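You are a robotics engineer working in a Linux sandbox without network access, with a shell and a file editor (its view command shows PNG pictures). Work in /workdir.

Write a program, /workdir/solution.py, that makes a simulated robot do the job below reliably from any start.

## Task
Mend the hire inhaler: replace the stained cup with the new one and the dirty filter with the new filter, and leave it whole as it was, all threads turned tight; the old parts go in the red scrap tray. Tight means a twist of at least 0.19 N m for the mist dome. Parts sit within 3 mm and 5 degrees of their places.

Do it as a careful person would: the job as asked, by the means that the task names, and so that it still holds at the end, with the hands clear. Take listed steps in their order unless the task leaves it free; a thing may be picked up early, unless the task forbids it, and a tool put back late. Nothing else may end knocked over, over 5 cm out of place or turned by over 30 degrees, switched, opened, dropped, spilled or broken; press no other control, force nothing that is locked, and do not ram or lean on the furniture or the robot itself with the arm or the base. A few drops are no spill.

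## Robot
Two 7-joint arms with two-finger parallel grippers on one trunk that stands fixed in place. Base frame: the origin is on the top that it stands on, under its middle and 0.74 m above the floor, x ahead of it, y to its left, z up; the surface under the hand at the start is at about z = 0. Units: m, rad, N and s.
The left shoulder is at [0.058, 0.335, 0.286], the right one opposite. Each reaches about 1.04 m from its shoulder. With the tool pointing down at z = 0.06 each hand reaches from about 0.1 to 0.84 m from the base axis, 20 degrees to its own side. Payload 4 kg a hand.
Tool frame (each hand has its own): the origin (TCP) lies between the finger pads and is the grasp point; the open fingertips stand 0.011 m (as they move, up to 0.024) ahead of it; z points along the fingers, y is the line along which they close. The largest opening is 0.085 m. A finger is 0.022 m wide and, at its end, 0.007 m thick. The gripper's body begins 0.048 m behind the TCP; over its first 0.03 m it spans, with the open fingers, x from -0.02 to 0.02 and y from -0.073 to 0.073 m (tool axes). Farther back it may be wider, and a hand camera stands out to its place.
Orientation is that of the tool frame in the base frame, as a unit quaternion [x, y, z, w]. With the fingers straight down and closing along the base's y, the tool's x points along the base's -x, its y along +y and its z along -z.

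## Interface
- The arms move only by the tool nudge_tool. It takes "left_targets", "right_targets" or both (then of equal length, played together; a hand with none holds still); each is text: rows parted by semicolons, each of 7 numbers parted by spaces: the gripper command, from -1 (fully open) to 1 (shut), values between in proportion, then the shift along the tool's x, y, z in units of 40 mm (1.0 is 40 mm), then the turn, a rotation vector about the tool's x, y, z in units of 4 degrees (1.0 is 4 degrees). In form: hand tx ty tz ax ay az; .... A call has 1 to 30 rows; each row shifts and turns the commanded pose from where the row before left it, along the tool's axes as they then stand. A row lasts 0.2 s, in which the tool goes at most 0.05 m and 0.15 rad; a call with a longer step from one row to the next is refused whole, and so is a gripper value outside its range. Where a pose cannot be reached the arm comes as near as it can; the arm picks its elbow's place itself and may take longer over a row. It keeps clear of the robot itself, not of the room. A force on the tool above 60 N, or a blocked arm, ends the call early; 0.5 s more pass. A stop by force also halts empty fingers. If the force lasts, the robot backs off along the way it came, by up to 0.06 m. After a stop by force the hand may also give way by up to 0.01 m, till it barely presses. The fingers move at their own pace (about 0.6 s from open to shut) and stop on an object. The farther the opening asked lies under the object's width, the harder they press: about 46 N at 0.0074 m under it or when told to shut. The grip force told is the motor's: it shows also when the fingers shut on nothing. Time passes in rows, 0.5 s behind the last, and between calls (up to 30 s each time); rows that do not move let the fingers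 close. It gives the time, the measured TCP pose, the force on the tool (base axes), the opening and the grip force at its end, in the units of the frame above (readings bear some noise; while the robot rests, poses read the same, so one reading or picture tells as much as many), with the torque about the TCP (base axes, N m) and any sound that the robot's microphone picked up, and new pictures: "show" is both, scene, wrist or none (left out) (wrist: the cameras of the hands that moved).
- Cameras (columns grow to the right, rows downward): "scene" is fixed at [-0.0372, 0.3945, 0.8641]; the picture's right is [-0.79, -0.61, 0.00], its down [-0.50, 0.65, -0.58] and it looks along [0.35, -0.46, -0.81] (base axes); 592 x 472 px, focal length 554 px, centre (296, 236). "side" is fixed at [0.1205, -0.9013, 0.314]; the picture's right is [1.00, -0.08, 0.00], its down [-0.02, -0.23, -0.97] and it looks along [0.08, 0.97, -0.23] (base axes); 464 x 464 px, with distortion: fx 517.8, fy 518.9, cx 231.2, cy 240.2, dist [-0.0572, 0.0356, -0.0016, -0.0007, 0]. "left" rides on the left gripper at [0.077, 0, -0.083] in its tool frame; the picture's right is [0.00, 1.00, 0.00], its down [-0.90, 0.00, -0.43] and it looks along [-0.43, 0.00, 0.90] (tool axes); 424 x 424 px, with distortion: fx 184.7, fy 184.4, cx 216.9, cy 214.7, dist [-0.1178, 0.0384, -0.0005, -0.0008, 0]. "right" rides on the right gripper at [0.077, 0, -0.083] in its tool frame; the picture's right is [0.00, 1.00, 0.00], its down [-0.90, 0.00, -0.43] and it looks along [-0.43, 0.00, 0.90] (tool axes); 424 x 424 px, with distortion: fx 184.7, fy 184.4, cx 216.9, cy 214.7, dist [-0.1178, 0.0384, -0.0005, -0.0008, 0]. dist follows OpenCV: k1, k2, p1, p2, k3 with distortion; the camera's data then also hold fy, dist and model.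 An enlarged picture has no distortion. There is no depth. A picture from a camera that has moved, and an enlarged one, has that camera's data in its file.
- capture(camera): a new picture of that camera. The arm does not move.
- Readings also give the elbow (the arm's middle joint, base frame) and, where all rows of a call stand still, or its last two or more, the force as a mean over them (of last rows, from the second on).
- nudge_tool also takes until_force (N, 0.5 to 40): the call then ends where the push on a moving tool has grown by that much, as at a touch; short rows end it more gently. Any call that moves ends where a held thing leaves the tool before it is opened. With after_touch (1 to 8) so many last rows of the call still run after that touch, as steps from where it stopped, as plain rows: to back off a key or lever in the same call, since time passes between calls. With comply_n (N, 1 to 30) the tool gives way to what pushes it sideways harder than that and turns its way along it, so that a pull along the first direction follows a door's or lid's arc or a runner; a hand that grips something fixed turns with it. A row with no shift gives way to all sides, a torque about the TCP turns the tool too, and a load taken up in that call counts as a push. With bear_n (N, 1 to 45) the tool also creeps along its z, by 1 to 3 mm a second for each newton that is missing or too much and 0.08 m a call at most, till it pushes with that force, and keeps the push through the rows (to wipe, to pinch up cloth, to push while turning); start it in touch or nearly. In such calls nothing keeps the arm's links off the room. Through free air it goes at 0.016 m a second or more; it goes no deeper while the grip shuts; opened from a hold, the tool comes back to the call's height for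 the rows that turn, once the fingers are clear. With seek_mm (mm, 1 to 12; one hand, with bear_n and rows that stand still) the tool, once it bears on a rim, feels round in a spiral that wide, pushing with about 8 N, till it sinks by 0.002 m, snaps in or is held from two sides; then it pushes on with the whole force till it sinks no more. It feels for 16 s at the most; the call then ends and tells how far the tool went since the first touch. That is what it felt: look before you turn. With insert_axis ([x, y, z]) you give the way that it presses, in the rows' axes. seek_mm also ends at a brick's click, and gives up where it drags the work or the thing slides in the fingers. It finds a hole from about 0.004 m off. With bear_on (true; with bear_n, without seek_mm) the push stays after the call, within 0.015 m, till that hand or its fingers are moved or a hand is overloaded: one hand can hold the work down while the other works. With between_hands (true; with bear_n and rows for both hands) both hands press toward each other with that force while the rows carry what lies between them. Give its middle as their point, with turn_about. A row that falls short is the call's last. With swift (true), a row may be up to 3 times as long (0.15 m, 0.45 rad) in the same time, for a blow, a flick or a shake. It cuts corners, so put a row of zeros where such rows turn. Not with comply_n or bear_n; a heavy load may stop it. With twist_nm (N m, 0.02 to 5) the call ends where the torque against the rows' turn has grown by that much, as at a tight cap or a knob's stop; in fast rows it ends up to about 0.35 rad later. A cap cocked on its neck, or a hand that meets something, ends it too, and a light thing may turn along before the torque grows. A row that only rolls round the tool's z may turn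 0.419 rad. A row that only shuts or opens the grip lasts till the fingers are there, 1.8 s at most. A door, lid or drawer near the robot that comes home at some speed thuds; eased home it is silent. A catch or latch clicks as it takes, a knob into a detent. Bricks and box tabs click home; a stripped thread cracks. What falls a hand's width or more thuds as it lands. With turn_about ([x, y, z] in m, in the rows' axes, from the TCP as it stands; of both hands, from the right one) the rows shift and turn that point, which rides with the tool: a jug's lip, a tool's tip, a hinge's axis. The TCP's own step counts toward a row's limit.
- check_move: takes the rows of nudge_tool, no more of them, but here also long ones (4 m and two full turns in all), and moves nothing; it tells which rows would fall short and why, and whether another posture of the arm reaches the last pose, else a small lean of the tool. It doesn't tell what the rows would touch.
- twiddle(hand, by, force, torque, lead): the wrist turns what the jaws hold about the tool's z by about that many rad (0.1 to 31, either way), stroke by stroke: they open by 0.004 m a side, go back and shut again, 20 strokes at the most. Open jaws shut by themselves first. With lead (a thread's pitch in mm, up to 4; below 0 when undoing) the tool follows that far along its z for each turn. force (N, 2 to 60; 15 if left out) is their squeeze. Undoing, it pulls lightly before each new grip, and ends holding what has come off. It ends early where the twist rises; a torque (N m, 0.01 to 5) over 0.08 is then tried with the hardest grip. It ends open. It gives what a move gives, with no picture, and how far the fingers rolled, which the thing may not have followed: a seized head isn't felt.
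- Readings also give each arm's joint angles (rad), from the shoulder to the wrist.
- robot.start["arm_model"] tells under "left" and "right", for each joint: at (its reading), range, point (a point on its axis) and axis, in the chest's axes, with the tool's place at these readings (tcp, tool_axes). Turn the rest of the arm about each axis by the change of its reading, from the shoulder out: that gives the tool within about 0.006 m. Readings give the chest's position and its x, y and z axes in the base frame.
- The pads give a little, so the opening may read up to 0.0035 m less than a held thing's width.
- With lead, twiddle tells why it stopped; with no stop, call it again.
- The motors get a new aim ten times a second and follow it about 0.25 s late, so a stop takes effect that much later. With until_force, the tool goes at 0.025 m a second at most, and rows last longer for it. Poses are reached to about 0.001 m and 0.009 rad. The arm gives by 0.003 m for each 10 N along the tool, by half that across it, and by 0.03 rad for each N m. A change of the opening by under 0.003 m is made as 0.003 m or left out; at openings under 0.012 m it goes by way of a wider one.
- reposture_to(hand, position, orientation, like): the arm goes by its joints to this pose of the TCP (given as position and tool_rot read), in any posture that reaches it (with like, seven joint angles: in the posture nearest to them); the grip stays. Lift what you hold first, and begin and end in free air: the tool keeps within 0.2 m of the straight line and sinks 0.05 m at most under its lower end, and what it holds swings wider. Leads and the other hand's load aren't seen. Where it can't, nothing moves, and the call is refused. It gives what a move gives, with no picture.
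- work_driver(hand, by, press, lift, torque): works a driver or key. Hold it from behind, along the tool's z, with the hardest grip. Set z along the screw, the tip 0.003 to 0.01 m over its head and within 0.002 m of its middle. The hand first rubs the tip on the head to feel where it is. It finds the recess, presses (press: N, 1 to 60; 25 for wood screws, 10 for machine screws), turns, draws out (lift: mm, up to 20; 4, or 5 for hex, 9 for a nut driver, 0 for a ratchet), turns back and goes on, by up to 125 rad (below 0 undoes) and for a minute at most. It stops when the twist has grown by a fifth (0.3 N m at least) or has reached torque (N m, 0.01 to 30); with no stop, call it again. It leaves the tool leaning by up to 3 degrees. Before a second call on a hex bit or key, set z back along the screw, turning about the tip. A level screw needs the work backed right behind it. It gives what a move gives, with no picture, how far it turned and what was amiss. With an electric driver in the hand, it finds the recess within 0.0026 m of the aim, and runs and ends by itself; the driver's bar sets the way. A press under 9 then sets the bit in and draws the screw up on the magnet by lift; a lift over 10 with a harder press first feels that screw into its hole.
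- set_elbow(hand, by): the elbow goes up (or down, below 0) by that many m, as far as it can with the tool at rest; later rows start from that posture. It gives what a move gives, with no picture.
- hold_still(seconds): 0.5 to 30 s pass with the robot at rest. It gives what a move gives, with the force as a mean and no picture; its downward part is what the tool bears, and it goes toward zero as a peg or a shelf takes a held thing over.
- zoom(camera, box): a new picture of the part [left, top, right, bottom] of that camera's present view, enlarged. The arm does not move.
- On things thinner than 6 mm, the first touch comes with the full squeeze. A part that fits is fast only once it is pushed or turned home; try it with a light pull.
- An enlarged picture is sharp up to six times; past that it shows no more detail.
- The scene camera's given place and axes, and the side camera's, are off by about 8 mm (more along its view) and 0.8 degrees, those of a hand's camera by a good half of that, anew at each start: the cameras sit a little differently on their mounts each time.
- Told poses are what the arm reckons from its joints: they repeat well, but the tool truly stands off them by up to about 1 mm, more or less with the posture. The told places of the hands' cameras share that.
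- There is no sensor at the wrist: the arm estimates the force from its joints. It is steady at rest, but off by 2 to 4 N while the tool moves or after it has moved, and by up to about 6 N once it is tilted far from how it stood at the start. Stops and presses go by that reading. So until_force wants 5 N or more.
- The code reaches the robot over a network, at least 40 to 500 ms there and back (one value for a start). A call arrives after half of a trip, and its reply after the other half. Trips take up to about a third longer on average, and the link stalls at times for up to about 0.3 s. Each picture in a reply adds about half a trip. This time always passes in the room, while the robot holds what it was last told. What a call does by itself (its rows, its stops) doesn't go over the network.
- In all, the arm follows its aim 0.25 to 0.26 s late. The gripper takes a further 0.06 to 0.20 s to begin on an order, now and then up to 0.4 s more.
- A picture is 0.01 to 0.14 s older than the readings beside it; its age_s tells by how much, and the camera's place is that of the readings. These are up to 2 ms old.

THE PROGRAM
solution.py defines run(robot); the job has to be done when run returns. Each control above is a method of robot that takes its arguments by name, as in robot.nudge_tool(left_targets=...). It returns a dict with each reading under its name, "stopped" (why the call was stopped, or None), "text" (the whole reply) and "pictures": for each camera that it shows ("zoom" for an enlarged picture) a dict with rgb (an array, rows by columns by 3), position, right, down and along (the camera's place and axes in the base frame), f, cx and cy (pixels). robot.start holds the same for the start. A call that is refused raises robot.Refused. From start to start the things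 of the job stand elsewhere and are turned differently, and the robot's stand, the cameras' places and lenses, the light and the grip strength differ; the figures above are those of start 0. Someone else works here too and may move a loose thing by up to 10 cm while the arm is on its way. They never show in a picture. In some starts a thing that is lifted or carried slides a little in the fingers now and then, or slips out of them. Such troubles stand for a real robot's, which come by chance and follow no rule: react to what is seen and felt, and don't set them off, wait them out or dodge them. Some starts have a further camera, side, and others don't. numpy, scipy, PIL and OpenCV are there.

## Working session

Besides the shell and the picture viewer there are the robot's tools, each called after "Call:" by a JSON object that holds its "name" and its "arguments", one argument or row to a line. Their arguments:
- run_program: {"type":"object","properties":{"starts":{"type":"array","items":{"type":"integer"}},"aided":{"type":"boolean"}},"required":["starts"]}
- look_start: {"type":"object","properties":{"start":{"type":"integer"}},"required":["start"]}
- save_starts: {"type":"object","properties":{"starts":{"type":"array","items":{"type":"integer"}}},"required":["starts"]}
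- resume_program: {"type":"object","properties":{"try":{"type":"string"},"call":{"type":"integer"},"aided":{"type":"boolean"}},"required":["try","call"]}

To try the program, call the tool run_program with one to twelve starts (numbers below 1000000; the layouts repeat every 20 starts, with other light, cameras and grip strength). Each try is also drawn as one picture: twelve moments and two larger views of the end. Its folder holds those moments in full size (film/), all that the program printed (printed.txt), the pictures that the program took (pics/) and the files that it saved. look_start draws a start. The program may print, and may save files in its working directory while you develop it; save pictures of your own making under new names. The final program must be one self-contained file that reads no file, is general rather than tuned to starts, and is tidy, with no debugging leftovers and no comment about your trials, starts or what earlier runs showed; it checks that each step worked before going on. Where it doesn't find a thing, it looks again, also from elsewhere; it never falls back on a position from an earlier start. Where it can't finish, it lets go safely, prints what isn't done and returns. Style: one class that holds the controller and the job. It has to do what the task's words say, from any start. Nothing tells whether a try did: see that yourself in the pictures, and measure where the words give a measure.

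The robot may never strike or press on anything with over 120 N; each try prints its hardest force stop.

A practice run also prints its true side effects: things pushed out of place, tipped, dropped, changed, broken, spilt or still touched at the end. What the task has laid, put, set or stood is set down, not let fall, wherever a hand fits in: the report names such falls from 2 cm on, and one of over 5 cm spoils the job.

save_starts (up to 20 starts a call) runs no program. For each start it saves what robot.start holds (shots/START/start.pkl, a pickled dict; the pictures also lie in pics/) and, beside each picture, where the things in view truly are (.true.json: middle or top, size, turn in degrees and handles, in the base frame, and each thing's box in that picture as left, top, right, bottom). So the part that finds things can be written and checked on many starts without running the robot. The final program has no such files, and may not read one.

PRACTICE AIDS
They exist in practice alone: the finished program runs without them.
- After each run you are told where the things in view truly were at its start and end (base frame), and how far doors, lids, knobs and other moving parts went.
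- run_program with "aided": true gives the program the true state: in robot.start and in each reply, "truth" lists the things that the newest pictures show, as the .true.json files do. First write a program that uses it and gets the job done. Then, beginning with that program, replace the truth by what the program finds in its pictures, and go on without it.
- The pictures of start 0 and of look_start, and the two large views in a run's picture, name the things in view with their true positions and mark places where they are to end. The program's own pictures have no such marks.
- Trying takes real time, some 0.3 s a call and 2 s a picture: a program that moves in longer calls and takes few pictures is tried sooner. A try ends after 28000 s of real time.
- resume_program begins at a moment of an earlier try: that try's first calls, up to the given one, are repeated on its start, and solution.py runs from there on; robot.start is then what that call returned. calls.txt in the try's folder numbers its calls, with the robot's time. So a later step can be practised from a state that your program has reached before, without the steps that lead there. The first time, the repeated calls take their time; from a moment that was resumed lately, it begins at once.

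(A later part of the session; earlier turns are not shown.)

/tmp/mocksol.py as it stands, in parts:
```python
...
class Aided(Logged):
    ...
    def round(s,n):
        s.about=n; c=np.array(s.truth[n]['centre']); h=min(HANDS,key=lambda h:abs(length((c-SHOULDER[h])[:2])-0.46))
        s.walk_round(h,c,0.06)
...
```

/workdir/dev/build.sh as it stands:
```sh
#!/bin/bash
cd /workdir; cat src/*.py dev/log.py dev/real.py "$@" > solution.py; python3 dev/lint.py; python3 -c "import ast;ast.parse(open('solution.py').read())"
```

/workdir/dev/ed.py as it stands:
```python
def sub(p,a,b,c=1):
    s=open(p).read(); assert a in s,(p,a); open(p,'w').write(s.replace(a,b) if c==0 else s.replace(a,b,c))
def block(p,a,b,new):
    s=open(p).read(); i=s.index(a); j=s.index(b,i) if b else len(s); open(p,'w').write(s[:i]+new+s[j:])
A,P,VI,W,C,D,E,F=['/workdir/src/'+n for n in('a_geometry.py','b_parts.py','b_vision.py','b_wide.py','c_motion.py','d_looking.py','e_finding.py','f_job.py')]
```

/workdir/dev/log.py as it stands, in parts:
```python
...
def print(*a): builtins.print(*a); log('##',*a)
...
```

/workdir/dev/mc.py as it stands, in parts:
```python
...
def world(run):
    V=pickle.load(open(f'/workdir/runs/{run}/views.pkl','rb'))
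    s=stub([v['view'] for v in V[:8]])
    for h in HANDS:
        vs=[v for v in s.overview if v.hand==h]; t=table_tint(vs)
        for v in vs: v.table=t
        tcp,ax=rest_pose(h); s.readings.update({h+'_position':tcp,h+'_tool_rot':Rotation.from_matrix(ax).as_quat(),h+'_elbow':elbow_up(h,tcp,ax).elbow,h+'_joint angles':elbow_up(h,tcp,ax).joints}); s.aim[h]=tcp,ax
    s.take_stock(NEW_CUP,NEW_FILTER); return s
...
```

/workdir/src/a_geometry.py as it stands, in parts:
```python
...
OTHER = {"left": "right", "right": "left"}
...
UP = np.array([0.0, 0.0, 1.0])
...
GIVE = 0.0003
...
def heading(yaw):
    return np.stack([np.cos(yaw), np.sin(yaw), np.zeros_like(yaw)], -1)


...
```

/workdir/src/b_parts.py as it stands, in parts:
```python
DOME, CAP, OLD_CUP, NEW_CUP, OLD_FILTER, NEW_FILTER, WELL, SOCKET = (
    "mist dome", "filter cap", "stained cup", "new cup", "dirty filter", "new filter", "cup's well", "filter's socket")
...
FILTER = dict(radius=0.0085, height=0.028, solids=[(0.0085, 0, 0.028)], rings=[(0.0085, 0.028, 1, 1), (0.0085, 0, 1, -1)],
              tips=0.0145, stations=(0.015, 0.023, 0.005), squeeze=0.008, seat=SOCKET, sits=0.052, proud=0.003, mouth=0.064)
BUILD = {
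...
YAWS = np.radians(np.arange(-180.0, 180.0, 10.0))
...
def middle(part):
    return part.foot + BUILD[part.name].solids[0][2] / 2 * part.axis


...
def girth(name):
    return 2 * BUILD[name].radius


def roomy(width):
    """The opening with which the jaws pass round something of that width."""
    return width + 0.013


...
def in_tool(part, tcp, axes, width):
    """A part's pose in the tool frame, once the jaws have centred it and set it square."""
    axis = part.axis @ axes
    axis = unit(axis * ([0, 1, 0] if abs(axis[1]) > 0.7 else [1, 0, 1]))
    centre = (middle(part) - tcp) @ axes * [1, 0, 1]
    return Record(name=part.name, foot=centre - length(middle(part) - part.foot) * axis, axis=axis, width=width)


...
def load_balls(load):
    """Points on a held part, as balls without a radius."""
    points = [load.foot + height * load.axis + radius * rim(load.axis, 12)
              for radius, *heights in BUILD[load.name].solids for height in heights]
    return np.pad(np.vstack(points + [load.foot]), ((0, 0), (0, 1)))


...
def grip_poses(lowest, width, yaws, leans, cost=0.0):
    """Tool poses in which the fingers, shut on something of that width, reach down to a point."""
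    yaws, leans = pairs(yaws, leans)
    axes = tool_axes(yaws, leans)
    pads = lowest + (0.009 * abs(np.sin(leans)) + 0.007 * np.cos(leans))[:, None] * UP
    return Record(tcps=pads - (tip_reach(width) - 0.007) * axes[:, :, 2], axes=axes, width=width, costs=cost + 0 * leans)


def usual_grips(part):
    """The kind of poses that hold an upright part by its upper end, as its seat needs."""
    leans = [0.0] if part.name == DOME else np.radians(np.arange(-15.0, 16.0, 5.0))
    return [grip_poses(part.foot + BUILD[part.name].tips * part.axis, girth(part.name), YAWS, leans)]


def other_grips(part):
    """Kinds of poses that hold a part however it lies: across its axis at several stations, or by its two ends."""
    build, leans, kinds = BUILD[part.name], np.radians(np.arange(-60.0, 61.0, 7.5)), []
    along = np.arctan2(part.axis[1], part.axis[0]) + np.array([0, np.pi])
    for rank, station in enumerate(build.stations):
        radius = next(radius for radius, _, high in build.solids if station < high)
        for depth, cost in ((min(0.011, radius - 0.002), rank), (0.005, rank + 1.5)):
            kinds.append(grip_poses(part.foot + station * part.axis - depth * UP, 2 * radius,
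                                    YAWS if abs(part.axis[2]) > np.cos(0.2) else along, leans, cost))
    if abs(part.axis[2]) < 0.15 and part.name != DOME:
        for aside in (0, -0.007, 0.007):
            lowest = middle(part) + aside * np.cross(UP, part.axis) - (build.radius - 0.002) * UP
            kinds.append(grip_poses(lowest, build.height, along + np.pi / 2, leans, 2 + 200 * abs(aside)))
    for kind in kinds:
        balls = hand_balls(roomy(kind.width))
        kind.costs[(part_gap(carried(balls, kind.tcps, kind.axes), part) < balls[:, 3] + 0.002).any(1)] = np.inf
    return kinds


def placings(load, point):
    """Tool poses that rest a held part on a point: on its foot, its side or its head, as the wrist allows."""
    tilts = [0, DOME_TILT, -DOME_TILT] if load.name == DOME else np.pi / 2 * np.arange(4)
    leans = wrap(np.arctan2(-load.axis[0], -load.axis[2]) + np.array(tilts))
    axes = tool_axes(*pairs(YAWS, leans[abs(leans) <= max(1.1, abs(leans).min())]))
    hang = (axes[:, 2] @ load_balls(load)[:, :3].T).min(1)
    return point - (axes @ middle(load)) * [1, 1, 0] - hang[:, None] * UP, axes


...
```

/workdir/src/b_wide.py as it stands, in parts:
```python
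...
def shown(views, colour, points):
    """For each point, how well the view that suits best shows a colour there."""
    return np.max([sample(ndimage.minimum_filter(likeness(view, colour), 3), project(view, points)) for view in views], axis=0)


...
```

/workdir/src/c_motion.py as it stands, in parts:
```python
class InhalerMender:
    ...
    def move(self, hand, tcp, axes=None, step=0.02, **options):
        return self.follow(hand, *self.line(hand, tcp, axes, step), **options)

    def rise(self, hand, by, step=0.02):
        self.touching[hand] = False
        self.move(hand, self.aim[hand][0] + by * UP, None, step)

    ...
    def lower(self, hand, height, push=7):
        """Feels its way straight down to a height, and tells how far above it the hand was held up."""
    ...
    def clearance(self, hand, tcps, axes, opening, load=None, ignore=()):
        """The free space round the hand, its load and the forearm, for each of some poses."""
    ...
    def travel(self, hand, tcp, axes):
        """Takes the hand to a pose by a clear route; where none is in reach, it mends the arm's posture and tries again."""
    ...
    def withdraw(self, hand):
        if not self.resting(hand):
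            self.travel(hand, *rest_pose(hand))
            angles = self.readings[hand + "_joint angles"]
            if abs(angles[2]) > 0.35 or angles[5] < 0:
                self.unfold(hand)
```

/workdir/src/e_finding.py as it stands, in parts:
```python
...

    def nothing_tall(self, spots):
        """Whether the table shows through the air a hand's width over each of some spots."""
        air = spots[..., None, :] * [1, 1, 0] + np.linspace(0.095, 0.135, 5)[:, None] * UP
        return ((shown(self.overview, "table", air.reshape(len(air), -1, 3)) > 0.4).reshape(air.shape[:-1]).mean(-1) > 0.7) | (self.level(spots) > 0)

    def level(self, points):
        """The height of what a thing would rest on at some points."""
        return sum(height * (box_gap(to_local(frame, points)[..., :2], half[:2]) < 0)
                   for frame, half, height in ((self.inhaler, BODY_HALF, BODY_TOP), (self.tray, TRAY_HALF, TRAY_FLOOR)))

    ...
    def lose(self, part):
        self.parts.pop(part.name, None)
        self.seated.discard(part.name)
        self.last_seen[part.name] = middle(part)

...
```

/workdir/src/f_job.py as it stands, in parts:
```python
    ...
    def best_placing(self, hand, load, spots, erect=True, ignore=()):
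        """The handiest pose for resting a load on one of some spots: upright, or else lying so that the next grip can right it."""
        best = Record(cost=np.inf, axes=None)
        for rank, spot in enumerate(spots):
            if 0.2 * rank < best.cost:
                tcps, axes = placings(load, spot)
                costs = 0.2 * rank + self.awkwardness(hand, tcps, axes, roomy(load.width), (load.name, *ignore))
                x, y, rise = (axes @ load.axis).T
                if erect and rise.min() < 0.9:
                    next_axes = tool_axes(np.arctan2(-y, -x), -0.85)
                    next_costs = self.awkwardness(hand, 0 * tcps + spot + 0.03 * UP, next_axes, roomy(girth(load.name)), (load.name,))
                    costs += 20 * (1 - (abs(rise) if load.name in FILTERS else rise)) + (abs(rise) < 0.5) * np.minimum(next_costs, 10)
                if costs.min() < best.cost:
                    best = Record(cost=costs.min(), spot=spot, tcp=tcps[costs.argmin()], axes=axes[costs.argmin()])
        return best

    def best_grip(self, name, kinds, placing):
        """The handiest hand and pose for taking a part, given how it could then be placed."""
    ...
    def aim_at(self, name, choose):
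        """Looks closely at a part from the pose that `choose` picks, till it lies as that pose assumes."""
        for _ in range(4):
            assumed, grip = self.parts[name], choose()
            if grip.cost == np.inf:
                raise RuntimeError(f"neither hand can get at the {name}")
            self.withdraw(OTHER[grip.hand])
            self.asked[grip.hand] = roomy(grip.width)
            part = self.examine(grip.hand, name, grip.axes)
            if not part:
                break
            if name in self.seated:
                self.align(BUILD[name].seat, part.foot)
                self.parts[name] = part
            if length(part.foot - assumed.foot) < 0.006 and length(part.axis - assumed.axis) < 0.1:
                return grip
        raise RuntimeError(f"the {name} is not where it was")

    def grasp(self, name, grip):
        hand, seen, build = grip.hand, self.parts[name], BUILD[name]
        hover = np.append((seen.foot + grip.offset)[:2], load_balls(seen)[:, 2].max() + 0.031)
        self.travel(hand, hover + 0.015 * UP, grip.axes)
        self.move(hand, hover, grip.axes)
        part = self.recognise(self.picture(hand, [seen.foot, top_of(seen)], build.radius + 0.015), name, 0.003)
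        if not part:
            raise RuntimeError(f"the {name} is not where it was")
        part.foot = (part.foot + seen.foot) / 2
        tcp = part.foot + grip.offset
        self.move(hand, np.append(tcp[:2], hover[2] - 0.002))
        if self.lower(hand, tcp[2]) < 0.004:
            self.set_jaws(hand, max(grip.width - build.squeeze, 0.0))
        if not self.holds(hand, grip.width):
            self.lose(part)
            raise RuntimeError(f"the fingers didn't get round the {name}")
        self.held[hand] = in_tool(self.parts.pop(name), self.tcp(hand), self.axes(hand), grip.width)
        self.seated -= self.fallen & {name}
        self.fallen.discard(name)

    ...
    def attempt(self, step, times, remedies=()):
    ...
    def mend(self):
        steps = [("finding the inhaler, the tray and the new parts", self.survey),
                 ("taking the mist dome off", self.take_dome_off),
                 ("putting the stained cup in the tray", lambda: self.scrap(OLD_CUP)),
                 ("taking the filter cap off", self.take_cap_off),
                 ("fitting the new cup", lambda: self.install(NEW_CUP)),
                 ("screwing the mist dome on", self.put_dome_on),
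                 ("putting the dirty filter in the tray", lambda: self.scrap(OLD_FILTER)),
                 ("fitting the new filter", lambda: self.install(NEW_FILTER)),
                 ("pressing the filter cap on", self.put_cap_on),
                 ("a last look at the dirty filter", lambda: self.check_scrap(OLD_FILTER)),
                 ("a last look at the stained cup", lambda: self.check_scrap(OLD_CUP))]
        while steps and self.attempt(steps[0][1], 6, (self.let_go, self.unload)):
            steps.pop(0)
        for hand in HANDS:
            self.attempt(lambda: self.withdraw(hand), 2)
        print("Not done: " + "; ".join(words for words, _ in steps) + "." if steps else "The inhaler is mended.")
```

```bash
cd /workdir/dev && python3 - <<'E'
from ed import *
block(E,'    def nothing_tall','    def level','''    def nothing_tall(self, spots):
        """Whether the table shows through the air over each of some spots."""
        air = spots[..., None, :] * [1, 1, 0] + np.linspace(0.045, 0.135, 10)[:, None] * UP
        clear = shown(self.overview, "table", air.reshape(len(air), -1, 3)).reshape(air.shape[:-1]) > 0.4
        return (clear.sum(-1) > 1) | (self.level(spots) > 0)

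''')
sub(P,'''    along = np.arctan2(part.axis[1], part.axis[0]) + np.array([0, np.pi])
    for rank''','''    for rank''')
sub(P,'''2 * radius,
                                    YAWS if abs(part.axis[2]) > np.cos(0.2) else along, leans, cost))''','2 * radius, yaws_along(part), leans, cost))')
sub(P,"build.height, along + np.pi / 2,","build.height, yaws_along(part) + np.pi / 2,")
sub(P,'def usual_grips','''def yaws_along(part):
    """The hand's yaws at which the jaws close across a part's axis."""
    return YAWS if abs(part.axis[2]) > np.cos(0.2) else np.arctan2(part.axis[1], part.axis[0]) + np.array([0, np.pi])


def usual_grips''')
sub(P,'def placings','''def straddles(part):
    """The kind of poses in which the fingertips, a little apart, rest on top of a part."""
    top = np.append(middle(part)[:2], load_balls(part)[:, 2].max() - 0.002)
    return [grip_poses(top, 0.35 * girth(part.name) - roomy(0), yaws_along(part), np.radians(np.arange(-45.0, 46.0, 7.5)))]


def placings''')
sub(F,'''            if grip.cost == np.inf:
                raise RuntimeError(f"neither hand can get at the {name}")
''','''            if grip.cost == np.inf:
                self.coax(name)
                raise RuntimeError(f"neither hand could get at the {name}")
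''')
sub(F,'    def grasp(','''    def coax(self, name):
        """Draws a loose part that the jaws can't get round toward free space, with the fingertips astride its top."""
        part, grip = self.parts[name], self.best_grip(name, straddles, lambda *_: Record(cost=0.0))
        if grip.cost == np.inf or name in self.seated:
            return self.lose(part)
        hand, tcp, ways = grip.hand, part.foot + grip.offset, heading(YAWS)
        load, turned = in_tool(part, tcp, grip.axes, grip.width), np.tile(grip.axes, (len(ways), 1, 1))
        self.withdraw(OTHER[hand])
        self.asked[hand] = roomy(grip.width)
        free = sum(self.clearance(hand, tcp + far * ways, turned, self.asked[hand], load, (name, "table")) / far for far in (0.01, 0.02, 0.035))
        self.travel(hand, tcp + 0.035 * UP, grip.axes)
        self.move(hand, tcp + 0.025 * UP, grip.axes)
        self.lose(part)
        self.lower(hand, tcp[2] - 0.008, 6)
        self.move(hand, self.aim[hand][0] - 5 * GIVE * UP)
        self.move(hand, self.aim[hand][0] + 0.035 * ways[free.argmax()], step=0.003, until_force=8)
        self.rise(hand, 0.03, 0.005)

    def grasp(''')
sub(F,"self.attempt(steps[0][1], 6,","self.attempt(steps[0][1], 8,")
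E
./build.sh dev/drop.py; cat > mc2.py <<'E'
from mc import *
last=None
for run,p in pickle.load(open(f'/tmp/bad{sys.argv[1]}.pkl','rb')):
    if run!=last: s=world(run); base=copy.deepcopy(s.parts); last=run
    name=p.name; s.parts=copy.deepcopy(base); s.seated={DOME,CAP,OLD_CUP,OLD_FILTER}-{name}; s.parts[name]=p; out=[]
    for k in range(3):
        part=s.parts[name]
        if s.best_grip(name,other_grips,lambda h,l:Record(cost=0)).cost<np.inf: out.append('grip'); break
        grip=s.best_grip(name,straddles,lambda h,l:Record(cost=0))
        if grip.cost==np.inf: out.append('none'); break
        hand, tcp, ways = grip.hand, part.foot + grip.offset, heading(YAWS)
        load, turned = in_tool(part, tcp, grip.axes, grip.width), np.tile(grip.axes, (len(ways), 1, 1))
        fr=[s.clearance(hand, tcp + far * ways, turned, roomy(grip.width), load, (name, "table")) for far in (0.01, 0.02, 0.035)]
        i=sum(f/far for f,far in zip(fr,(0.01,0.02,0.035))).argmax(); out.append([round(f[i]*1e3) for f in fr])
        s.parts[name]=Record(name=name,foot=part.foot+0.035*ways[i],axis=part.axis)
    print(run,name,middle(p),out)
E
export OMP_NUM_THREADS=1; python3 mc2.py 0 > /tmp/a.txt 2>&1 & python3 mc2.py 1 > /tmp/b.txt 2>&1; wait; cat /tmp/a.txt /tmp/b.txt
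```

```text
unused InhalerMender
unused mend
024_start100 mist dome [ 0.11 -0.02  0.03] [[8, 17, 30], 'grip']
024_start100 filter cap [0.07 0.01 0.02] ['none']
024_start101 new cup [0.17 0.52 0.02] ['none']
024_start101 new filter [ 0.11 -0.41  0.01] ['none']
024_start102 new filter [0.39 0.17 0.01] [[7, 12, 9], 'grip']
024_start103 filter cap [ 0.11 -0.39  0.02] ['none']
024_start103 new cup [ 0.32 -0.    0.02] ['grip']
024_start103 new filter [ 0.12 -0.02  0.01] ['none']
024_start103 new filter [0.11 0.25 0.01] ['grip']
024_start105 mist dome [0.33 0.23 0.03] [[14, 24, 38], 'grip']
024_start105 new filter [ 0.21 -0.12  0.01] ['none']
024_start106 mist dome [ 0.27 -0.08  0.03] [[11, 21, 36], 'grip']
024_start106 mist dome [0.43 0.05 0.03] [[9, 17, 31], 'grip']
024_start107 mist dome [0.2  0.07 0.03] [[8, 9, 8], 'grip']
024_start107 new filter [ 0.36 -0.15  0.01] ['none']
024_start109 mist dome [0.29 0.09 0.03] [[10, 20, 35], 'grip']
024_start109 new cup [ 0.41 -0.13  0.02] [[9, 17, 22], 'grip']
024_start109 new filter [0.34 0.19 0.01] ['none']
024_start110 new filter [0.15 0.05 0.01] ['none']
024_start111 new filter [0.16 0.55 0.01] ['none']
```

```bash
cd /workdir/dev && python3 - <<'E'
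from ed import *
sub(P,"stations=(0.015, 0.023, 0.005)","stations=(0.015, 0.023, 0.005, 0.031, -0.003)")
sub(P,"next(radius for radius, _, high in build.solids if station < high)","[radius for radius, low, _ in build.solids if low <= max(station, 0)][-1]")
block(P,'def straddles','def placings','''def straddles(part):
    """Kinds of poses in which the fingertips, a little apart, rest on top of a part."""
    top, leans = np.append(middle(part)[:2], load_balls(part)[:, 2].max() - 0.002), np.radians(np.arange(-45.0, 46.0, 7.5))
    return [grip_poses(top + along * part.axis * [1, 1, 0], 0.35 * girth(part.name) - roomy(0), yaws_along(part), leans, 100 * abs(along))
            for along in (0, -0.014, 0.014)]


''')
E
./build.sh dev/drop.py; export OMP_NUM_THREADS=1; python3 mc2.py 0 > /tmp/a.txt 2>&1 & python3 mc2.py 1 > /tmp/b.txt 2>&1; wait; cat /tmp/a.txt /tmp/b.txt | grep none
```

```text
unused InhalerMender
unused mend
024_start100 filter cap [0.07 0.01 0.02] ['none']
024_start101 new cup [0.17 0.52 0.02] ['none']
024_start101 new filter [ 0.11 -0.41  0.01] ['none']
024_start103 filter cap [ 0.11 -0.39  0.02] ['none']
024_start103 new filter [ 0.12 -0.02  0.01] ['none']
024_start109 new filter [0.34 0.19 0.01] ['none']
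024_start111 new filter [0.16 0.55 0.01] ['none']
```

Call:
{"name": "run_program", "arguments": {
  "starts": [100,101,103,104,105,106,108,109,110,111],
  "aided": true
}}

```text
start 100: the program ran to its end; ended at 2936 s after 1297 calls; force stops 0; side effects: none; picture: runs/026_start100/film.png
truly, at the start (base frame, m): new cup middle [0.133, 0.054, 0.019], turned 51.0 degrees; new filter middle [0.28, 0.274, 0.014], turned -17.0 degrees; mist dome middle [0.312, 0.062, 0.09], turned -80.0 degrees; mouthpiece middle [0.312, 0.062, 0.126], turned -80.0 degrees; filter cap middle [0.331, -0.041, 0.071], turned -80.0 degrees; stained cup middle [0.312, 0.062, 0.071], turned -80.0 degrees; red scrap tray top [0.246, -0.308, 0.004], turned -49.0 degrees; leaflet middle [0.513, 0.137, 0.133], turned -88.0 degrees; hire inhaler middle [0.315, 0.017, 0.037], turned -80.0 degrees; sea salt spray box middle [0.524, 0.475, 0.075], turned -84.0 degrees; scrap tray middle [0.246, -0.308, 0.014], turned -49.0 degrees
truly, at the end (base frame, m): new cup middle [0.312, 0.063, 0.071], turned -102.0 degrees; new filter middle [0.313, 0.062, 0.132], turned -1.0 degrees; mist dome middle [0.312, 0.062, 0.09], turned -168.0 degrees; mouthpiece middle [0.312, 0.062, 0.126], turned -168.0 degrees; filter cap middle [0.313, -0.183, 0.016], turned -39.0 degrees; stained cup middle [0.231, -0.295, 0.023], turned -40.0 degrees; dirty filter middle [0.267, -0.332, 0.013], turned 20.0 degrees; red scrap tray top [0.246, -0.309, 0.004], turned -49.0 degrees; sea salt spray box middle [0.503, 0.558, 0.075], turned -77.0 degrees; sea salt spray box middle [0.524, 0.475, 0.075], turned -84.0 degrees; wash bottle middle [0.66, -0.38, 0.105], turned -105.0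 degrees; leaflet middle [0.349, 0.857, 0.133], turned -170.0 degrees; scrap tray middle [0.246, -0.309, 0.014], turned -49.0 degrees; box of nitrile gloves middle [0.707, -0.701, 0.033], turned -76.0 degrees
DROPS ['new cup', 'filter cap', 'dirty filter', 'new filter']
Trouble: the filter cap slipped out of the fingers.
Trouble: the new cup slipped out of the fingers.
Trouble: the new cup slipped out of the fingers.
The mist dome took a twist of 0.60 N m.
Trouble: the dirty filter slipped out of the fingers.
Trouble: the new filter slipped out of the fingers.
Trouble: the new filter is not where it was.
Trouble: the new filter is not where it was.
Trouble: the new filter is not where it was.
Trouble: the new filter is not where it was.
Trouble: the new filter is not where it was.
Trouble: the new filter is not where it was.
Trouble: the new filter is not where it was.
Not done: fitting the new filter; pressing the filter cap on; a last look at the dirty filter; a last look at the stained cup.
REAL 2881 CPU 424

start 101: the program ran to its end; ended at 4881 s after 2564 calls; force stops 0; side effects: none; picture: runs/026_start101/film.png
truly, at the start (base frame, m): new cup middle [0.159, 0.318, 0.019], turned 54.0 degrees; new filter middle [0.35, 0.206, 0.014], turned -47.0 degrees; mist dome middle [0.331, 0.111, 0.09], turned -90.0 degrees; mouthpiece middle [0.331, 0.111, 0.126], turned -90.0 degrees; filter cap middle [0.331, 0.006, 0.071], turned -90.0 degrees; stained cup middle [0.331, 0.111, 0.071], turned -90.0 degrees; red scrap tray top [0.225, -0.201, 0.004], turned -58.0 degrees; sea salt spray box middle [0.611, 0.482, 0.075], turned -94.0 degrees; sea salt spray box middle [0.604, 0.567, 0.075], turned -87.0 degrees; leaflet middle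 [0.561, 0.208, 0.133], turned -92.0 degrees; hire inhaler middle [0.326, 0.066, 0.037], turned -90.0 degrees; scrap tray middle [0.225, -0.201, 0.014], turned -58.0 degrees
truly, at the end (base frame, m): new cup middle [0.331, 0.112, 0.071], turned 154.0 degrees; new filter middle [0.332, 0.007, 0.066], turned 126.0 degrees; mist dome middle [0.331, 0.112, 0.09], turned -176.0 degrees; mouthpiece middle [0.331, 0.112, 0.126], turned -176.0 degrees; filter cap middle [0.361, 0.36, 0.017], turned -10.0 degrees; stained cup middle [0.206, -0.178, 0.023], turned -95.0 degrees; dirty filter middle [0.236, -0.218, 0.018], turned -128.0 degrees; red scrap tray top [0.225, -0.202, 0.004], turned -57.0 degrees; sea salt spray box middle [0.604, 0.567, 0.075], turned -87.0 degrees; sea salt spray box middle [0.611, 0.482, 0.075], turned -94.0 degrees; wash bottle middle [0.597, -0.384, 0.105], turned -115.0 degrees; box of nitrile gloves middle [0.588, -0.708, 0.033], turned -86.0 degrees; leaflet middle [0.503, 0.888, 0.133], turned -180.0 degrees; leaflet middle [0.561, 0.208, 0.133], turned -92.0 degrees
DROPS ['filter cap', 'new filter', 'stained cup', 'dirty filter']
Trouble: the stained cup slipped out of the fingers.
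Trouble: the filter cap slipped out of the fingers.
The mist dome took a twist of 0.72 N m.
Trouble: the dirty filter slipped out of the fingers.
Trouble: the new filter slipped out of the fingers.
Trouble: the left hand finds no clear way.
Trouble: the filter cap can't be stood upright.
Trouble: the filter cap can't be stood upright.
Trouble: the filter cap can't be stood upright.
Trouble: the filter cap can't be stood upright.
Trouble: the filter cap can't be stood upright.
Trouble: the filter cap can't be stood upright.
Trouble: the filter cap can't be stood upright.
Not done: pressing the filter cap on; a last look at the dirty filter; a last look at the stained cup.
REAL 5934 CPU 841

start 103: the program ran to its end; ended at 3204 s after 1698 calls; force stops 0; side effects: none; picture: runs/026_start103/film.png
truly, at the start (base frame, m): new cup middle [0.304, -0.007, 0.019], turned 163.0 degrees; new filter middle [0.079, 0.227, 0.014], turned 98.0 degrees; mist dome middle [0.207, 0.076, 0.09], turned -91.0 degrees; mouthpiece middle [0.207, 0.076, 0.126], turned -91.0 degrees; filter cap middle [0.206, -0.029, 0.071], turned -91.0 degrees; stained cup middle [0.207, 0.076, 0.071], turned -91.0 degrees; red scrap tray top [0.209, -0.269, 0.004], turned -108.0 degrees; leaflet middle [0.445, 0.069, 0.133], turned -92.0 degrees; sea salt spray box middle [0.495, 0.441, 0.075], turned -95.0 degrees; sea salt spray box middle [0.49, 0.526, 0.075], turned -88.0 degrees; wash bottle middle [0.463, -0.424, 0.105], turned -116.0 degrees; hire inhaler middle [0.202, 0.031, 0.037], turned -91.0 degrees; scrap tray middle [0.209, -0.269, 0.014], turned -108.0 degrees
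truly, at the end (base frame, m): new cup middle [0.209, 0.077, 0.071], turned 55.0 degrees; new filter middle [0.205, -0.028, 0.066], turned -25.0 degrees; mist dome middle [0.208, 0.076, 0.09], turned 14.0 degrees; mouthpiece middle [0.209, 0.076, 0.127], turned 14.0 degrees; filter cap middle [0.206, -0.029, 0.071], turned 39.0 degrees; stained cup middle [0.222, -0.252, 0.023], turned -107.0 degrees; dirty filter middle [0.212, -0.297, 0.013], turned -10.0 degrees; red scrap tray top [0.21, -0.27, 0.004], turned -108.0 degrees; sea salt spray box middle [0.49, 0.526, 0.075], turned -88.0 degrees; wash bottle middle [0.463, -0.424, 0.105], turned -116.0 degrees; sea salt spray box middle [0.495, 0.441, 0.075], turned -95.0 degrees; box of nitrile gloves middle [0.448, -0.748, 0.033], turned -87.0 degrees; leaflet middle [0.396, 0.849, 0.133], turned 179.0 degrees
DROPS ['new filter', 'mist dome', 'stained cup', 'dirty filter']
Trouble: the mist dome slipped out of the fingers.
Trouble: the stained cup slipped out of the fingers.
Trouble: the mist dome can't be stood upright.
Trouble: the mist dome can't be stood upright.
Trouble: something is in the way of the mist dome.
Trouble: something is in the way of the mist dome.
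Trouble: something is in the way of the mist dome.
Trouble: something is in the way of the mist dome.
Trouble: the mist dome can't be stood upright.
Trouble: something is in the way of the mist dome.
Trouble: the mist dome slipped out of the fingers.
Trouble: the mist dome slipped out of the fingers.
The mist dome took a twist of 0.97 N m.
Trouble: the dirty filter slipped out of the fingers.
Trouble: the new filter slipped out of the fingers.
The inhaler is mended.
REAL 4107 CPU 535

start 104: the program ran to its end; ended at 2779 s after 1450 calls; force stops 0; side effects: hi filter old was dropped, not set down; picture: runs/026_start104/film.png
truly, at the start (base frame, m): new cup middle [0.409, 0.071, 0.019], turned -156.0 degrees; new filter middle [0.156, 0.012, 0.014], turned 79.0 degrees; mist dome middle [0.304, 0.099, 0.09], turned -81.0 degrees; mouthpiece middle [0.304, 0.099, 0.126], turned -81.0 degrees; filter cap middle [0.32, -0.004, 0.071], turned -81.0 degrees; stained cup middle [0.304, 0.099, 0.071], turned -81.0 degrees; red scrap tray top [0.333, -0.277, 0.004], turned -114.0 degrees; leaflet middle [0.533, 0.15, 0.133], turned -81.0 degrees; hire inhaler middle [0.306, 0.054, 0.037], turned -81.0 degrees; scrap tray middle [0.333, -0.277, 0.014], turned -114.0 degrees; sea salt spray box middle [0.525, 0.508, 0.075], turned -85.0 degrees
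truly, at the end (base frame, m): new cup middle [0.305, 0.099, 0.071], turned -26.0 degrees; new filter middle [0.156, 0.012, 0.014], turned 79.0 degrees; mist dome middle [0.304, 0.099, 0.09], turned 105.0 degrees; mouthpiece middle [0.304, 0.099, 0.126], turned 105.0 degrees; filter cap middle [0.219, -0.056, 0.016], turned 28.0 degrees; stained cup middle [0.343, -0.255, 0.023], turned -132.0 degrees; dirty filter middle [0.324, -0.063, 0.014], turned -75.0 degrees; red scrap tray top [0.333, -0.277, 0.004], turned -114.0 degrees; sea salt spray box middle [0.506, 0.591, 0.075], turned -78.0 degrees; sea salt spray box middle [0.525, 0.508, 0.075], turned -85.0 degrees; wash bottle middle [0.641, -0.35, 0.105], turned -106.0 degrees; box of nitrile gloves middle [0.682, -0.672, 0.033], turned -77.0 degrees; scrap tray middle [0.333, -0.277, 0.014], turned -114.0 degrees; leaflet middle [0.358, 0.893, 0.133], turned -171.0 degrees
DROPS ['mist dome', 'filter cap', 'stained cup', 'dirty filter']
Trouble: the mist dome slipped out of the fingers.
Trouble: the stained cup slipped out of the fingers.
Trouble: the filter cap slipped out of the fingers.
Trouble: something is in the way of the mist dome.
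Trouble: something is in the way of the mist dome.
Trouble: something is in the way of the mist dome.
Trouble: something is in the way of the mist dome.
Trouble: the mist dome is not where it was.
Trouble: the mist dome slipped out of the fingers.
Trouble: something is in the way of the mist dome.
Trouble: something is in the way of the mist dome.
Trouble: something is in the way of the mist dome.
Trouble: something is in the way of the mist dome.
The mist dome took a twist of 0.95 N m.
Trouble: the dirty filter slipped out of the fingers.
Trouble: neither hand could get at the dirty filter.
Trouble: neither hand could get at the dirty filter.
Trouble: neither hand could get at the dirty filter.
Trouble: neither hand could get at the dirty filter.
Trouble: neither hand could get at the dirty filter.
Trouble: neither hand could get at the dirty filter.
Trouble: neither hand could get at the dirty filter.
Not done: putting the dirty filter in the tray; fitting the new filter; pressing the filter cap on; a last look at the dirty filter; a last look at the stained cup.
REAL 3309 CPU 407

start 105: the program ran to its end; ended at 1847 s after 1445 calls; force stops 0; side effects: none; picture: runs/026_start105/film.png
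truly, at the start (base frame, m): new cup middle [0.257, 0.345, 0.019], turned -111.0 degrees; new filter middle [0.125, 0.191, 0.014], turned 92.0 degrees; mist dome middle [0.334, 0.132, 0.09], turned -85.0 degrees; mouthpiece middle [0.334, 0.132, 0.126], turned -85.0 degrees; filter cap middle [0.344, 0.027, 0.071], turned -85.0 degrees; stained cup middle [0.334, 0.132, 0.071], turned -85.0 degrees; red scrap tray top [0.198, -0.209, 0.004], turned -99.0 degrees; leaflet middle [0.538, 0.223, 0.133], turned -85.0 degrees; hire inhaler middle [0.333, 0.086, 0.037], turned -85.0 degrees; sea salt spray box middle [0.58, 0.526, 0.075], turned -89.0 degrees; sea salt spray box middle [0.567, 0.61, 0.075], turned -82.0 degrees
truly, at the end (base frame, m): 
DROPS ['new filter', 'stained cup', 'filter cap', 'mist dome']
Trouble: the mist dome slipped out of the fingers.
Trouble: the stained cup slipped out of the fingers.
Trouble: the filter cap slipped out of the fingers.
The mist dome took a twist of 0.79 N m.
Trouble: the new filter slipped out of the fingers.
Trouble: the filter cap doesn't go into its seat.
Trouble: the filter cap doesn't go into its seat.
Trouble: the filter cap doesn't go into its seat.
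Trouble: the filter cap doesn't go into its seat.
Trouble: the filter cap doesn't go into its seat.
Trouble: the filter cap doesn't go into its seat.
Trouble: the filter cap doesn't go into its seat.
Trouble: the filter cap doesn't go into its seat.
Not done: pressing the filter cap on; a last look at the dirty filter; a last look at the stained cup.
REAL 2427 CPU 166

start 106: the program ran to its end; ended at 1336 s after 749 calls; force stops 0; side effects: none; picture: runs/026_start106/film.png
truly, at the start (base frame, m): new cup middle [0.236, 0.03, 0.019], turned -2.0 degrees; new filter middle [0.44, 0.249, 0.014], turned -70.0 degrees; mist dome middle [0.38, -0.033, 0.09], turned -92.0 degrees; mouthpiece middle [0.38, -0.033, 0.126], turned -92.0 degrees; filter cap middle [0.377, -0.138, 0.071], turned -92.0 degrees; stained cup middle [0.38, -0.033, 0.071], turned -92.0 degrees; red scrap tray top [0.253, -0.3, 0.004], turned -89.0 degrees; hire inhaler middle [0.373, -0.078, 0.037], turned -92.0 degrees; leaflet middle [0.583, -0.069, 0.133], turned -99.0 degrees; scrap tray middle [0.253, -0.3, 0.014], turned -89.0 degrees
truly, at the end (base frame, m): new cup middle [0.38, -0.033, 0.071], turned -9.0 degrees; new filter middle [0.377, -0.139, 0.066], turned -48.0 degrees; mist dome middle [0.38, -0.033, 0.09], turned -171.0 degrees; mouthpiece middle [0.379, -0.033, 0.126], turned -171.0 degrees; filter cap middle [0.376, -0.138, 0.071], turned -36.0 degrees; stained cup middle [0.255, -0.263, 0.022], turned -140.0 degrees; dirty filter middle [0.249, -0.316, 0.018], turned -122.0 degrees; red scrap tray top [0.254, -0.301, 0.004], turned -89.0 degrees; wash bottle middle [0.629, -0.537, 0.105], turned -117.0 degrees; leaflet middle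 [0.578, 0.738, 0.133], turned 178.0 degrees; box of nitrile gloves middle [0.145, 0.639, 0.033], turned 172.0 degrees; scrap tray middle [0.254, -0.301, 0.014], turned -89.0 degrees
DROPS ['new cup', 'stained cup', 'new filter', 'filter cap']
Trouble: the stained cup slipped out of the fingers.
Trouble: the filter cap slipped out of the fingers.
Trouble: the new cup slipped out of the fingers.
The mist dome took a twist of 0.88 N m.
Trouble: the new filter slipped out of the fingers.
The inhaler is mended.
REAL 1538 CPU 198

start 108: the program ran to its end; ended at 5116 s after 3139 calls; force stops 0; side effects: none; picture: runs/026_start108/film.png
truly, at the start (base frame, m): new cup middle [0.263, 0.368, 0.019], turned -115.0 degrees; new filter middle [0.16, 0.307, 0.014], turned -168.0 degrees; mist dome middle [0.341, 0.117, 0.09], turned -91.0 degrees; mouthpiece middle [0.341, 0.117, 0.126], turned -91.0 degrees; filter cap middle [0.339, 0.012, 0.071], turned -91.0 degrees; stained cup middle [0.341, 0.117, 0.071], turned -91.0 degrees; red scrap tray top [0.358, -0.24, 0.004], turned -104.0 degrees; leaflet middle [0.549, 0.167, 0.133], turned -93.0 degrees; hire inhaler middle [0.336, 0.072, 0.037], turned -91.0 degrees; scrap tray middle [0.358, -0.24, 0.014], turned -104.0 degrees; sea salt spray box middle [0.63, 0.481, 0.075], turned -95.0 degrees; wash bottle middle [0.596, -0.384, 0.105], turned -116.0 degrees
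truly, at the end (base frame, m): new cup middle [0.342, 0.118, 0.071], turned -68.0 degrees; new filter middle [0.339, 0.012, 0.066], turned -148.0 degrees; mist dome middle [0.341, 0.117, 0.09], turned -178.0 degrees; mouthpiece middle [0.341, 0.117, 0.126], turned -178.0 degrees; filter cap middle [0.18, 0.058, 0.016], turned -115.0 degrees; stained cup middle [0.361, -0.218, 0.023], turned 169.0 degrees; dirty filter middle [0.352, -0.266, 0.018], turned 42.0 degrees; red scrap tray top [0.358, -0.24, 0.004], turned -104.0 degrees; sea salt spray box middle [0.626, 0.566, 0.075], turned -88.0 degrees; sea salt spray box middle [0.63, 0.481, 0.075], turned -95.0 degrees; wash bottle middle [0.596, -0.384, 0.105], turned -116.0 degrees; box of nitrile gloves middle [0.579, -0.708, 0.033], turned -87.0 degrees; leaflet middle [0.533, 0.889, 0.133], turned 179.0 degrees
DROPS ['new filter', 'new cup', 'dirty filter', 'filter cap']
Trouble: the filter cap slipped out of the fingers.
Trouble: the new cup slipped out of the fingers.
The mist dome took a twist of 0.92 N m.
Trouble: the dirty filter slipped out of the fingers.
Trouble: the new filter slipped out of the fingers.
Trouble: the filter cap can't be stood upright.
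Trouble: the filter cap can't be stood upright.
Trouble: the filter cap can't be stood upright.
Trouble: the filter cap can't be stood upright.
Trouble: the filter cap can't be stood upright.
Trouble: the filter cap can't be stood upright.
Trouble: the filter cap can't be stood upright.
Trouble: the filter cap can't be stood upright.
Not done: pressing the filter cap on; a last look at the dirty filter; a last look at the stained cup.
REAL 6660 CPU 888

start 109: the program ran to its end; ended at 1346 s after 835 calls; force stops 0; side effects: none; picture: runs/026_start109/film.png
truly, at the start (base frame, m): new cup middle [0.367, 0.221, 0.019], turned -113.0 degrees; new filter middle [0.453, 0.24, 0.014], turned -42.0 degrees; mist dome middle [0.39, 0.111, 0.09], turned -91.0 degrees; mouthpiece middle [0.39, 0.111, 0.126], turned -91.0 degrees; filter cap middle [0.389, 0.006, 0.071], turned -91.0 degrees; stained cup middle [0.39, 0.111, 0.071], turned -91.0 degrees; red scrap tray top [0.395, -0.18, 0.004], turned -77.0 degrees; hire inhaler middle [0.385, 0.066, 0.037], turned -91.0 degrees; scrap tray middle [0.395, -0.18, 0.014], turned -77.0 degrees; leaflet middle [0.624, 0.124, 0.133], turned -91.0 degrees
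truly, at the end (base frame, m): new cup middle [0.39, 0.111, 0.071], turned 125.0 degrees; new filter middle [0.389, 0.007, 0.066], turned 168.0 degrees; mist dome middle [0.39, 0.111, 0.09], turned -47.0 degrees; mouthpiece middle [0.39, 0.111, 0.126], turned -47.0 degrees; filter cap middle [0.389, 0.006, 0.071], turned 90.0 degrees; stained cup middle [0.404, -0.204, 0.023], turned -90.0 degrees; dirty filter middle [0.386, -0.157, 0.018], turned -120.0 degrees; red scrap tray top [0.395, -0.18, 0.004], turned -77.0 degrees; sea salt spray box middle [0.675, 0.478, 0.075], turned -95.0 degrees; wash bottle middle [0.65, -0.387, 0.105], turned -116.0 degrees; box of nitrile gloves middle [0.636, -0.711, 0.033], turned -87.0 degrees
DROPS ['new cup', 'mist dome', 'filter cap', 'new filter']
Trouble: the mist dome slipped out of the fingers.
Trouble: the filter cap slipped out of the fingers.
Trouble: the new cup slipped out of the fingers.
Trouble: neither hand could get at the mist dome.
The mist dome took a twist of 0.98 N m.
Trouble: the new filter slipped out of the fingers.
The inhaler is mended.
REAL 1596 CPU 240

start 110: the program ran to its end; ended at 1795 s after 777 calls; force stops 0; side effects: none; picture: runs/026_start110/film.png
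truly, at the start (base frame, m): new cup middle [0.063, 0.126, 0.019], turned -2.0 degrees; new filter middle [0.078, -0.037, 0.014], turned -16.0 degrees; mist dome middle [0.221, 0.015, 0.09], turned -45.0 degrees; mouthpiece middle [0.221, 0.015, 0.126], turned -45.0 degrees; filter cap middle [0.295, -0.059, 0.071], turned -45.0 degrees; stained cup middle [0.221, 0.015, 0.071], turned -45.0 degrees; red scrap tray top [0.335, -0.337, 0.004], turned -10.0 degrees; leaflet middle [0.36, 0.153, 0.133], turned -39.0 degrees; scrap tray middle [0.335, -0.337, 0.014], turned -10.0 degrees; hire inhaler middle [0.249, -0.02, 0.037], turned -45.0 degrees; wash bottle middle [0.758, -0.15, 0.105], turned -70.0 degrees
truly, at the end (base frame, m): new cup middle [0.221, 0.015, 0.071], turned -147.0 degrees; new filter middle [0.055, -0.04, 0.014], turned -74.0 degrees; mist dome middle [0.088, 0.01, 0.029], turned -28.0 degrees; mouthpiece middle [0.076, 0.043, 0.019], turned -28.0 degrees; filter cap middle [0.38, -0.16, 0.016], turned -5.0 degrees; stained cup middle [0.358, -0.341, 0.023], turned -75.0 degrees; dirty filter middle [0.295, -0.059, 0.066], turned -45.0 degrees; red scrap tray top [0.335, -0.337, 0.004], turned -10.0 degrees; sea salt spray box middle [0.16, 0.476, 0.075], turned -49.0 degrees; scrap tray middle [0.335, -0.337, 0.014], turned -10.0 degrees; sea salt spray box middle [0.096, 0.532, 0.075], turned -42.0 degrees
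DROPS ['new cup', 'mist dome', 'dirty filter', 'new filter']
Trouble: the mist dome slipped out of the fingers.
Trouble: the mist dome is not where it was.
Trouble: the left hand finds no clear way.
Trouble: the new cup slipped out of the fingers.
Trouble: neither hand could get at the mist dome.
Trouble: neither hand could get at the mist dome.
Trouble: neither hand could get at the mist dome.
Trouble: neither hand could get at the mist dome.
Trouble: neither hand could get at the mist dome.
Trouble: the left hand finds no clear way.
Trouble: neither hand could get at the mist dome.
Trouble: neither hand could get at the mist dome.
Not done: screwing the mist dome on; putting the dirty filter in the tray; fitting the new filter; pressing the filter cap on; a last look at the dirty filter; a last look at the stained cup.
REAL 1888 CPU 337

start 111: the program ran to its end; ended at 1275 s after 663 calls; force stops 0; side effects: none; picture: runs/026_start111/film.png
truly, at the start (base frame, m): new cup middle [0.429, -0.056, 0.019], turned -120.0 degrees; new filter middle [0.278, 0.151, 0.014], turned -54.0 degrees; mist dome middle [0.379, 0.134, 0.09], turned -86.0 degrees; mouthpiece middle [0.379, 0.134, 0.126], turned -86.0 degrees; filter cap middle [0.386, 0.029, 0.071], turned -86.0 degrees; stained cup middle [0.379, 0.134, 0.071], turned -86.0 degrees; red scrap tray top [0.442, -0.236, 0.004], turned -87.0 degrees; leaflet middle [0.615, 0.147, 0.133], turned -86.0 degrees; hire inhaler middle [0.377, 0.089, 0.037], turned -86.0 degrees; scrap tray middle [0.442, -0.236, 0.014], turned -87.0 degrees; sea salt spray box middle [0.635, 0.521, 0.075], turned -90.0 degrees; wash bottle middle [0.675, -0.344, 0.105], turned -111.0 degrees; sea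 salt spray box middle [0.624, 0.606, 0.075], turned -83.0 degrees
truly, at the end (base frame, m): new cup middle [0.379, 0.134, 0.071], turned -140.0 degrees; new filter middle [0.386, 0.029, 0.066], turned 175.0 degrees; mist dome middle [0.379, 0.134, 0.09], turned -93.0 degrees; mouthpiece middle [0.379, 0.134, 0.126], turned -93.0 degrees; filter cap middle [0.385, 0.029, 0.071], turned 54.0 degrees; stained cup middle [0.44, -0.265, 0.023], turned -86.0 degrees; dirty filter middle [0.439, -0.216, 0.013], turned 160.0 degrees; red scrap tray top [0.442, -0.236, 0.004], turned -87.0 degrees; sea salt spray box middle [0.624, 0.606, 0.075], turned -83.0 degrees; sea salt spray box middle [0.635, 0.521, 0.075], turned -90.0 degrees; wash bottle middle [0.675, -0.344, 0.105], turned -111.0 degrees; box of nitrile gloves middle [0.686, -0.668, 0.033], turned -82.0 degrees; pouring frame middle [0.447, -0.844, 0.005], turned -88.0 degrees
DROPS ['dirty filter', 'new filter', 'mist dome', 'stained cup']
Trouble: the mist dome slipped out of the fingers.
Trouble: the mist dome is not where it was.
Trouble: the stained cup slipped out of the fingers.
The mist dome took a twist of 1.03 N m.
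Trouble: the dirty filter slipped out of the fingers.
Trouble: the new filter slipped out of the fingers.
The inhaler is mended.
REAL 1363 CPU 156
```

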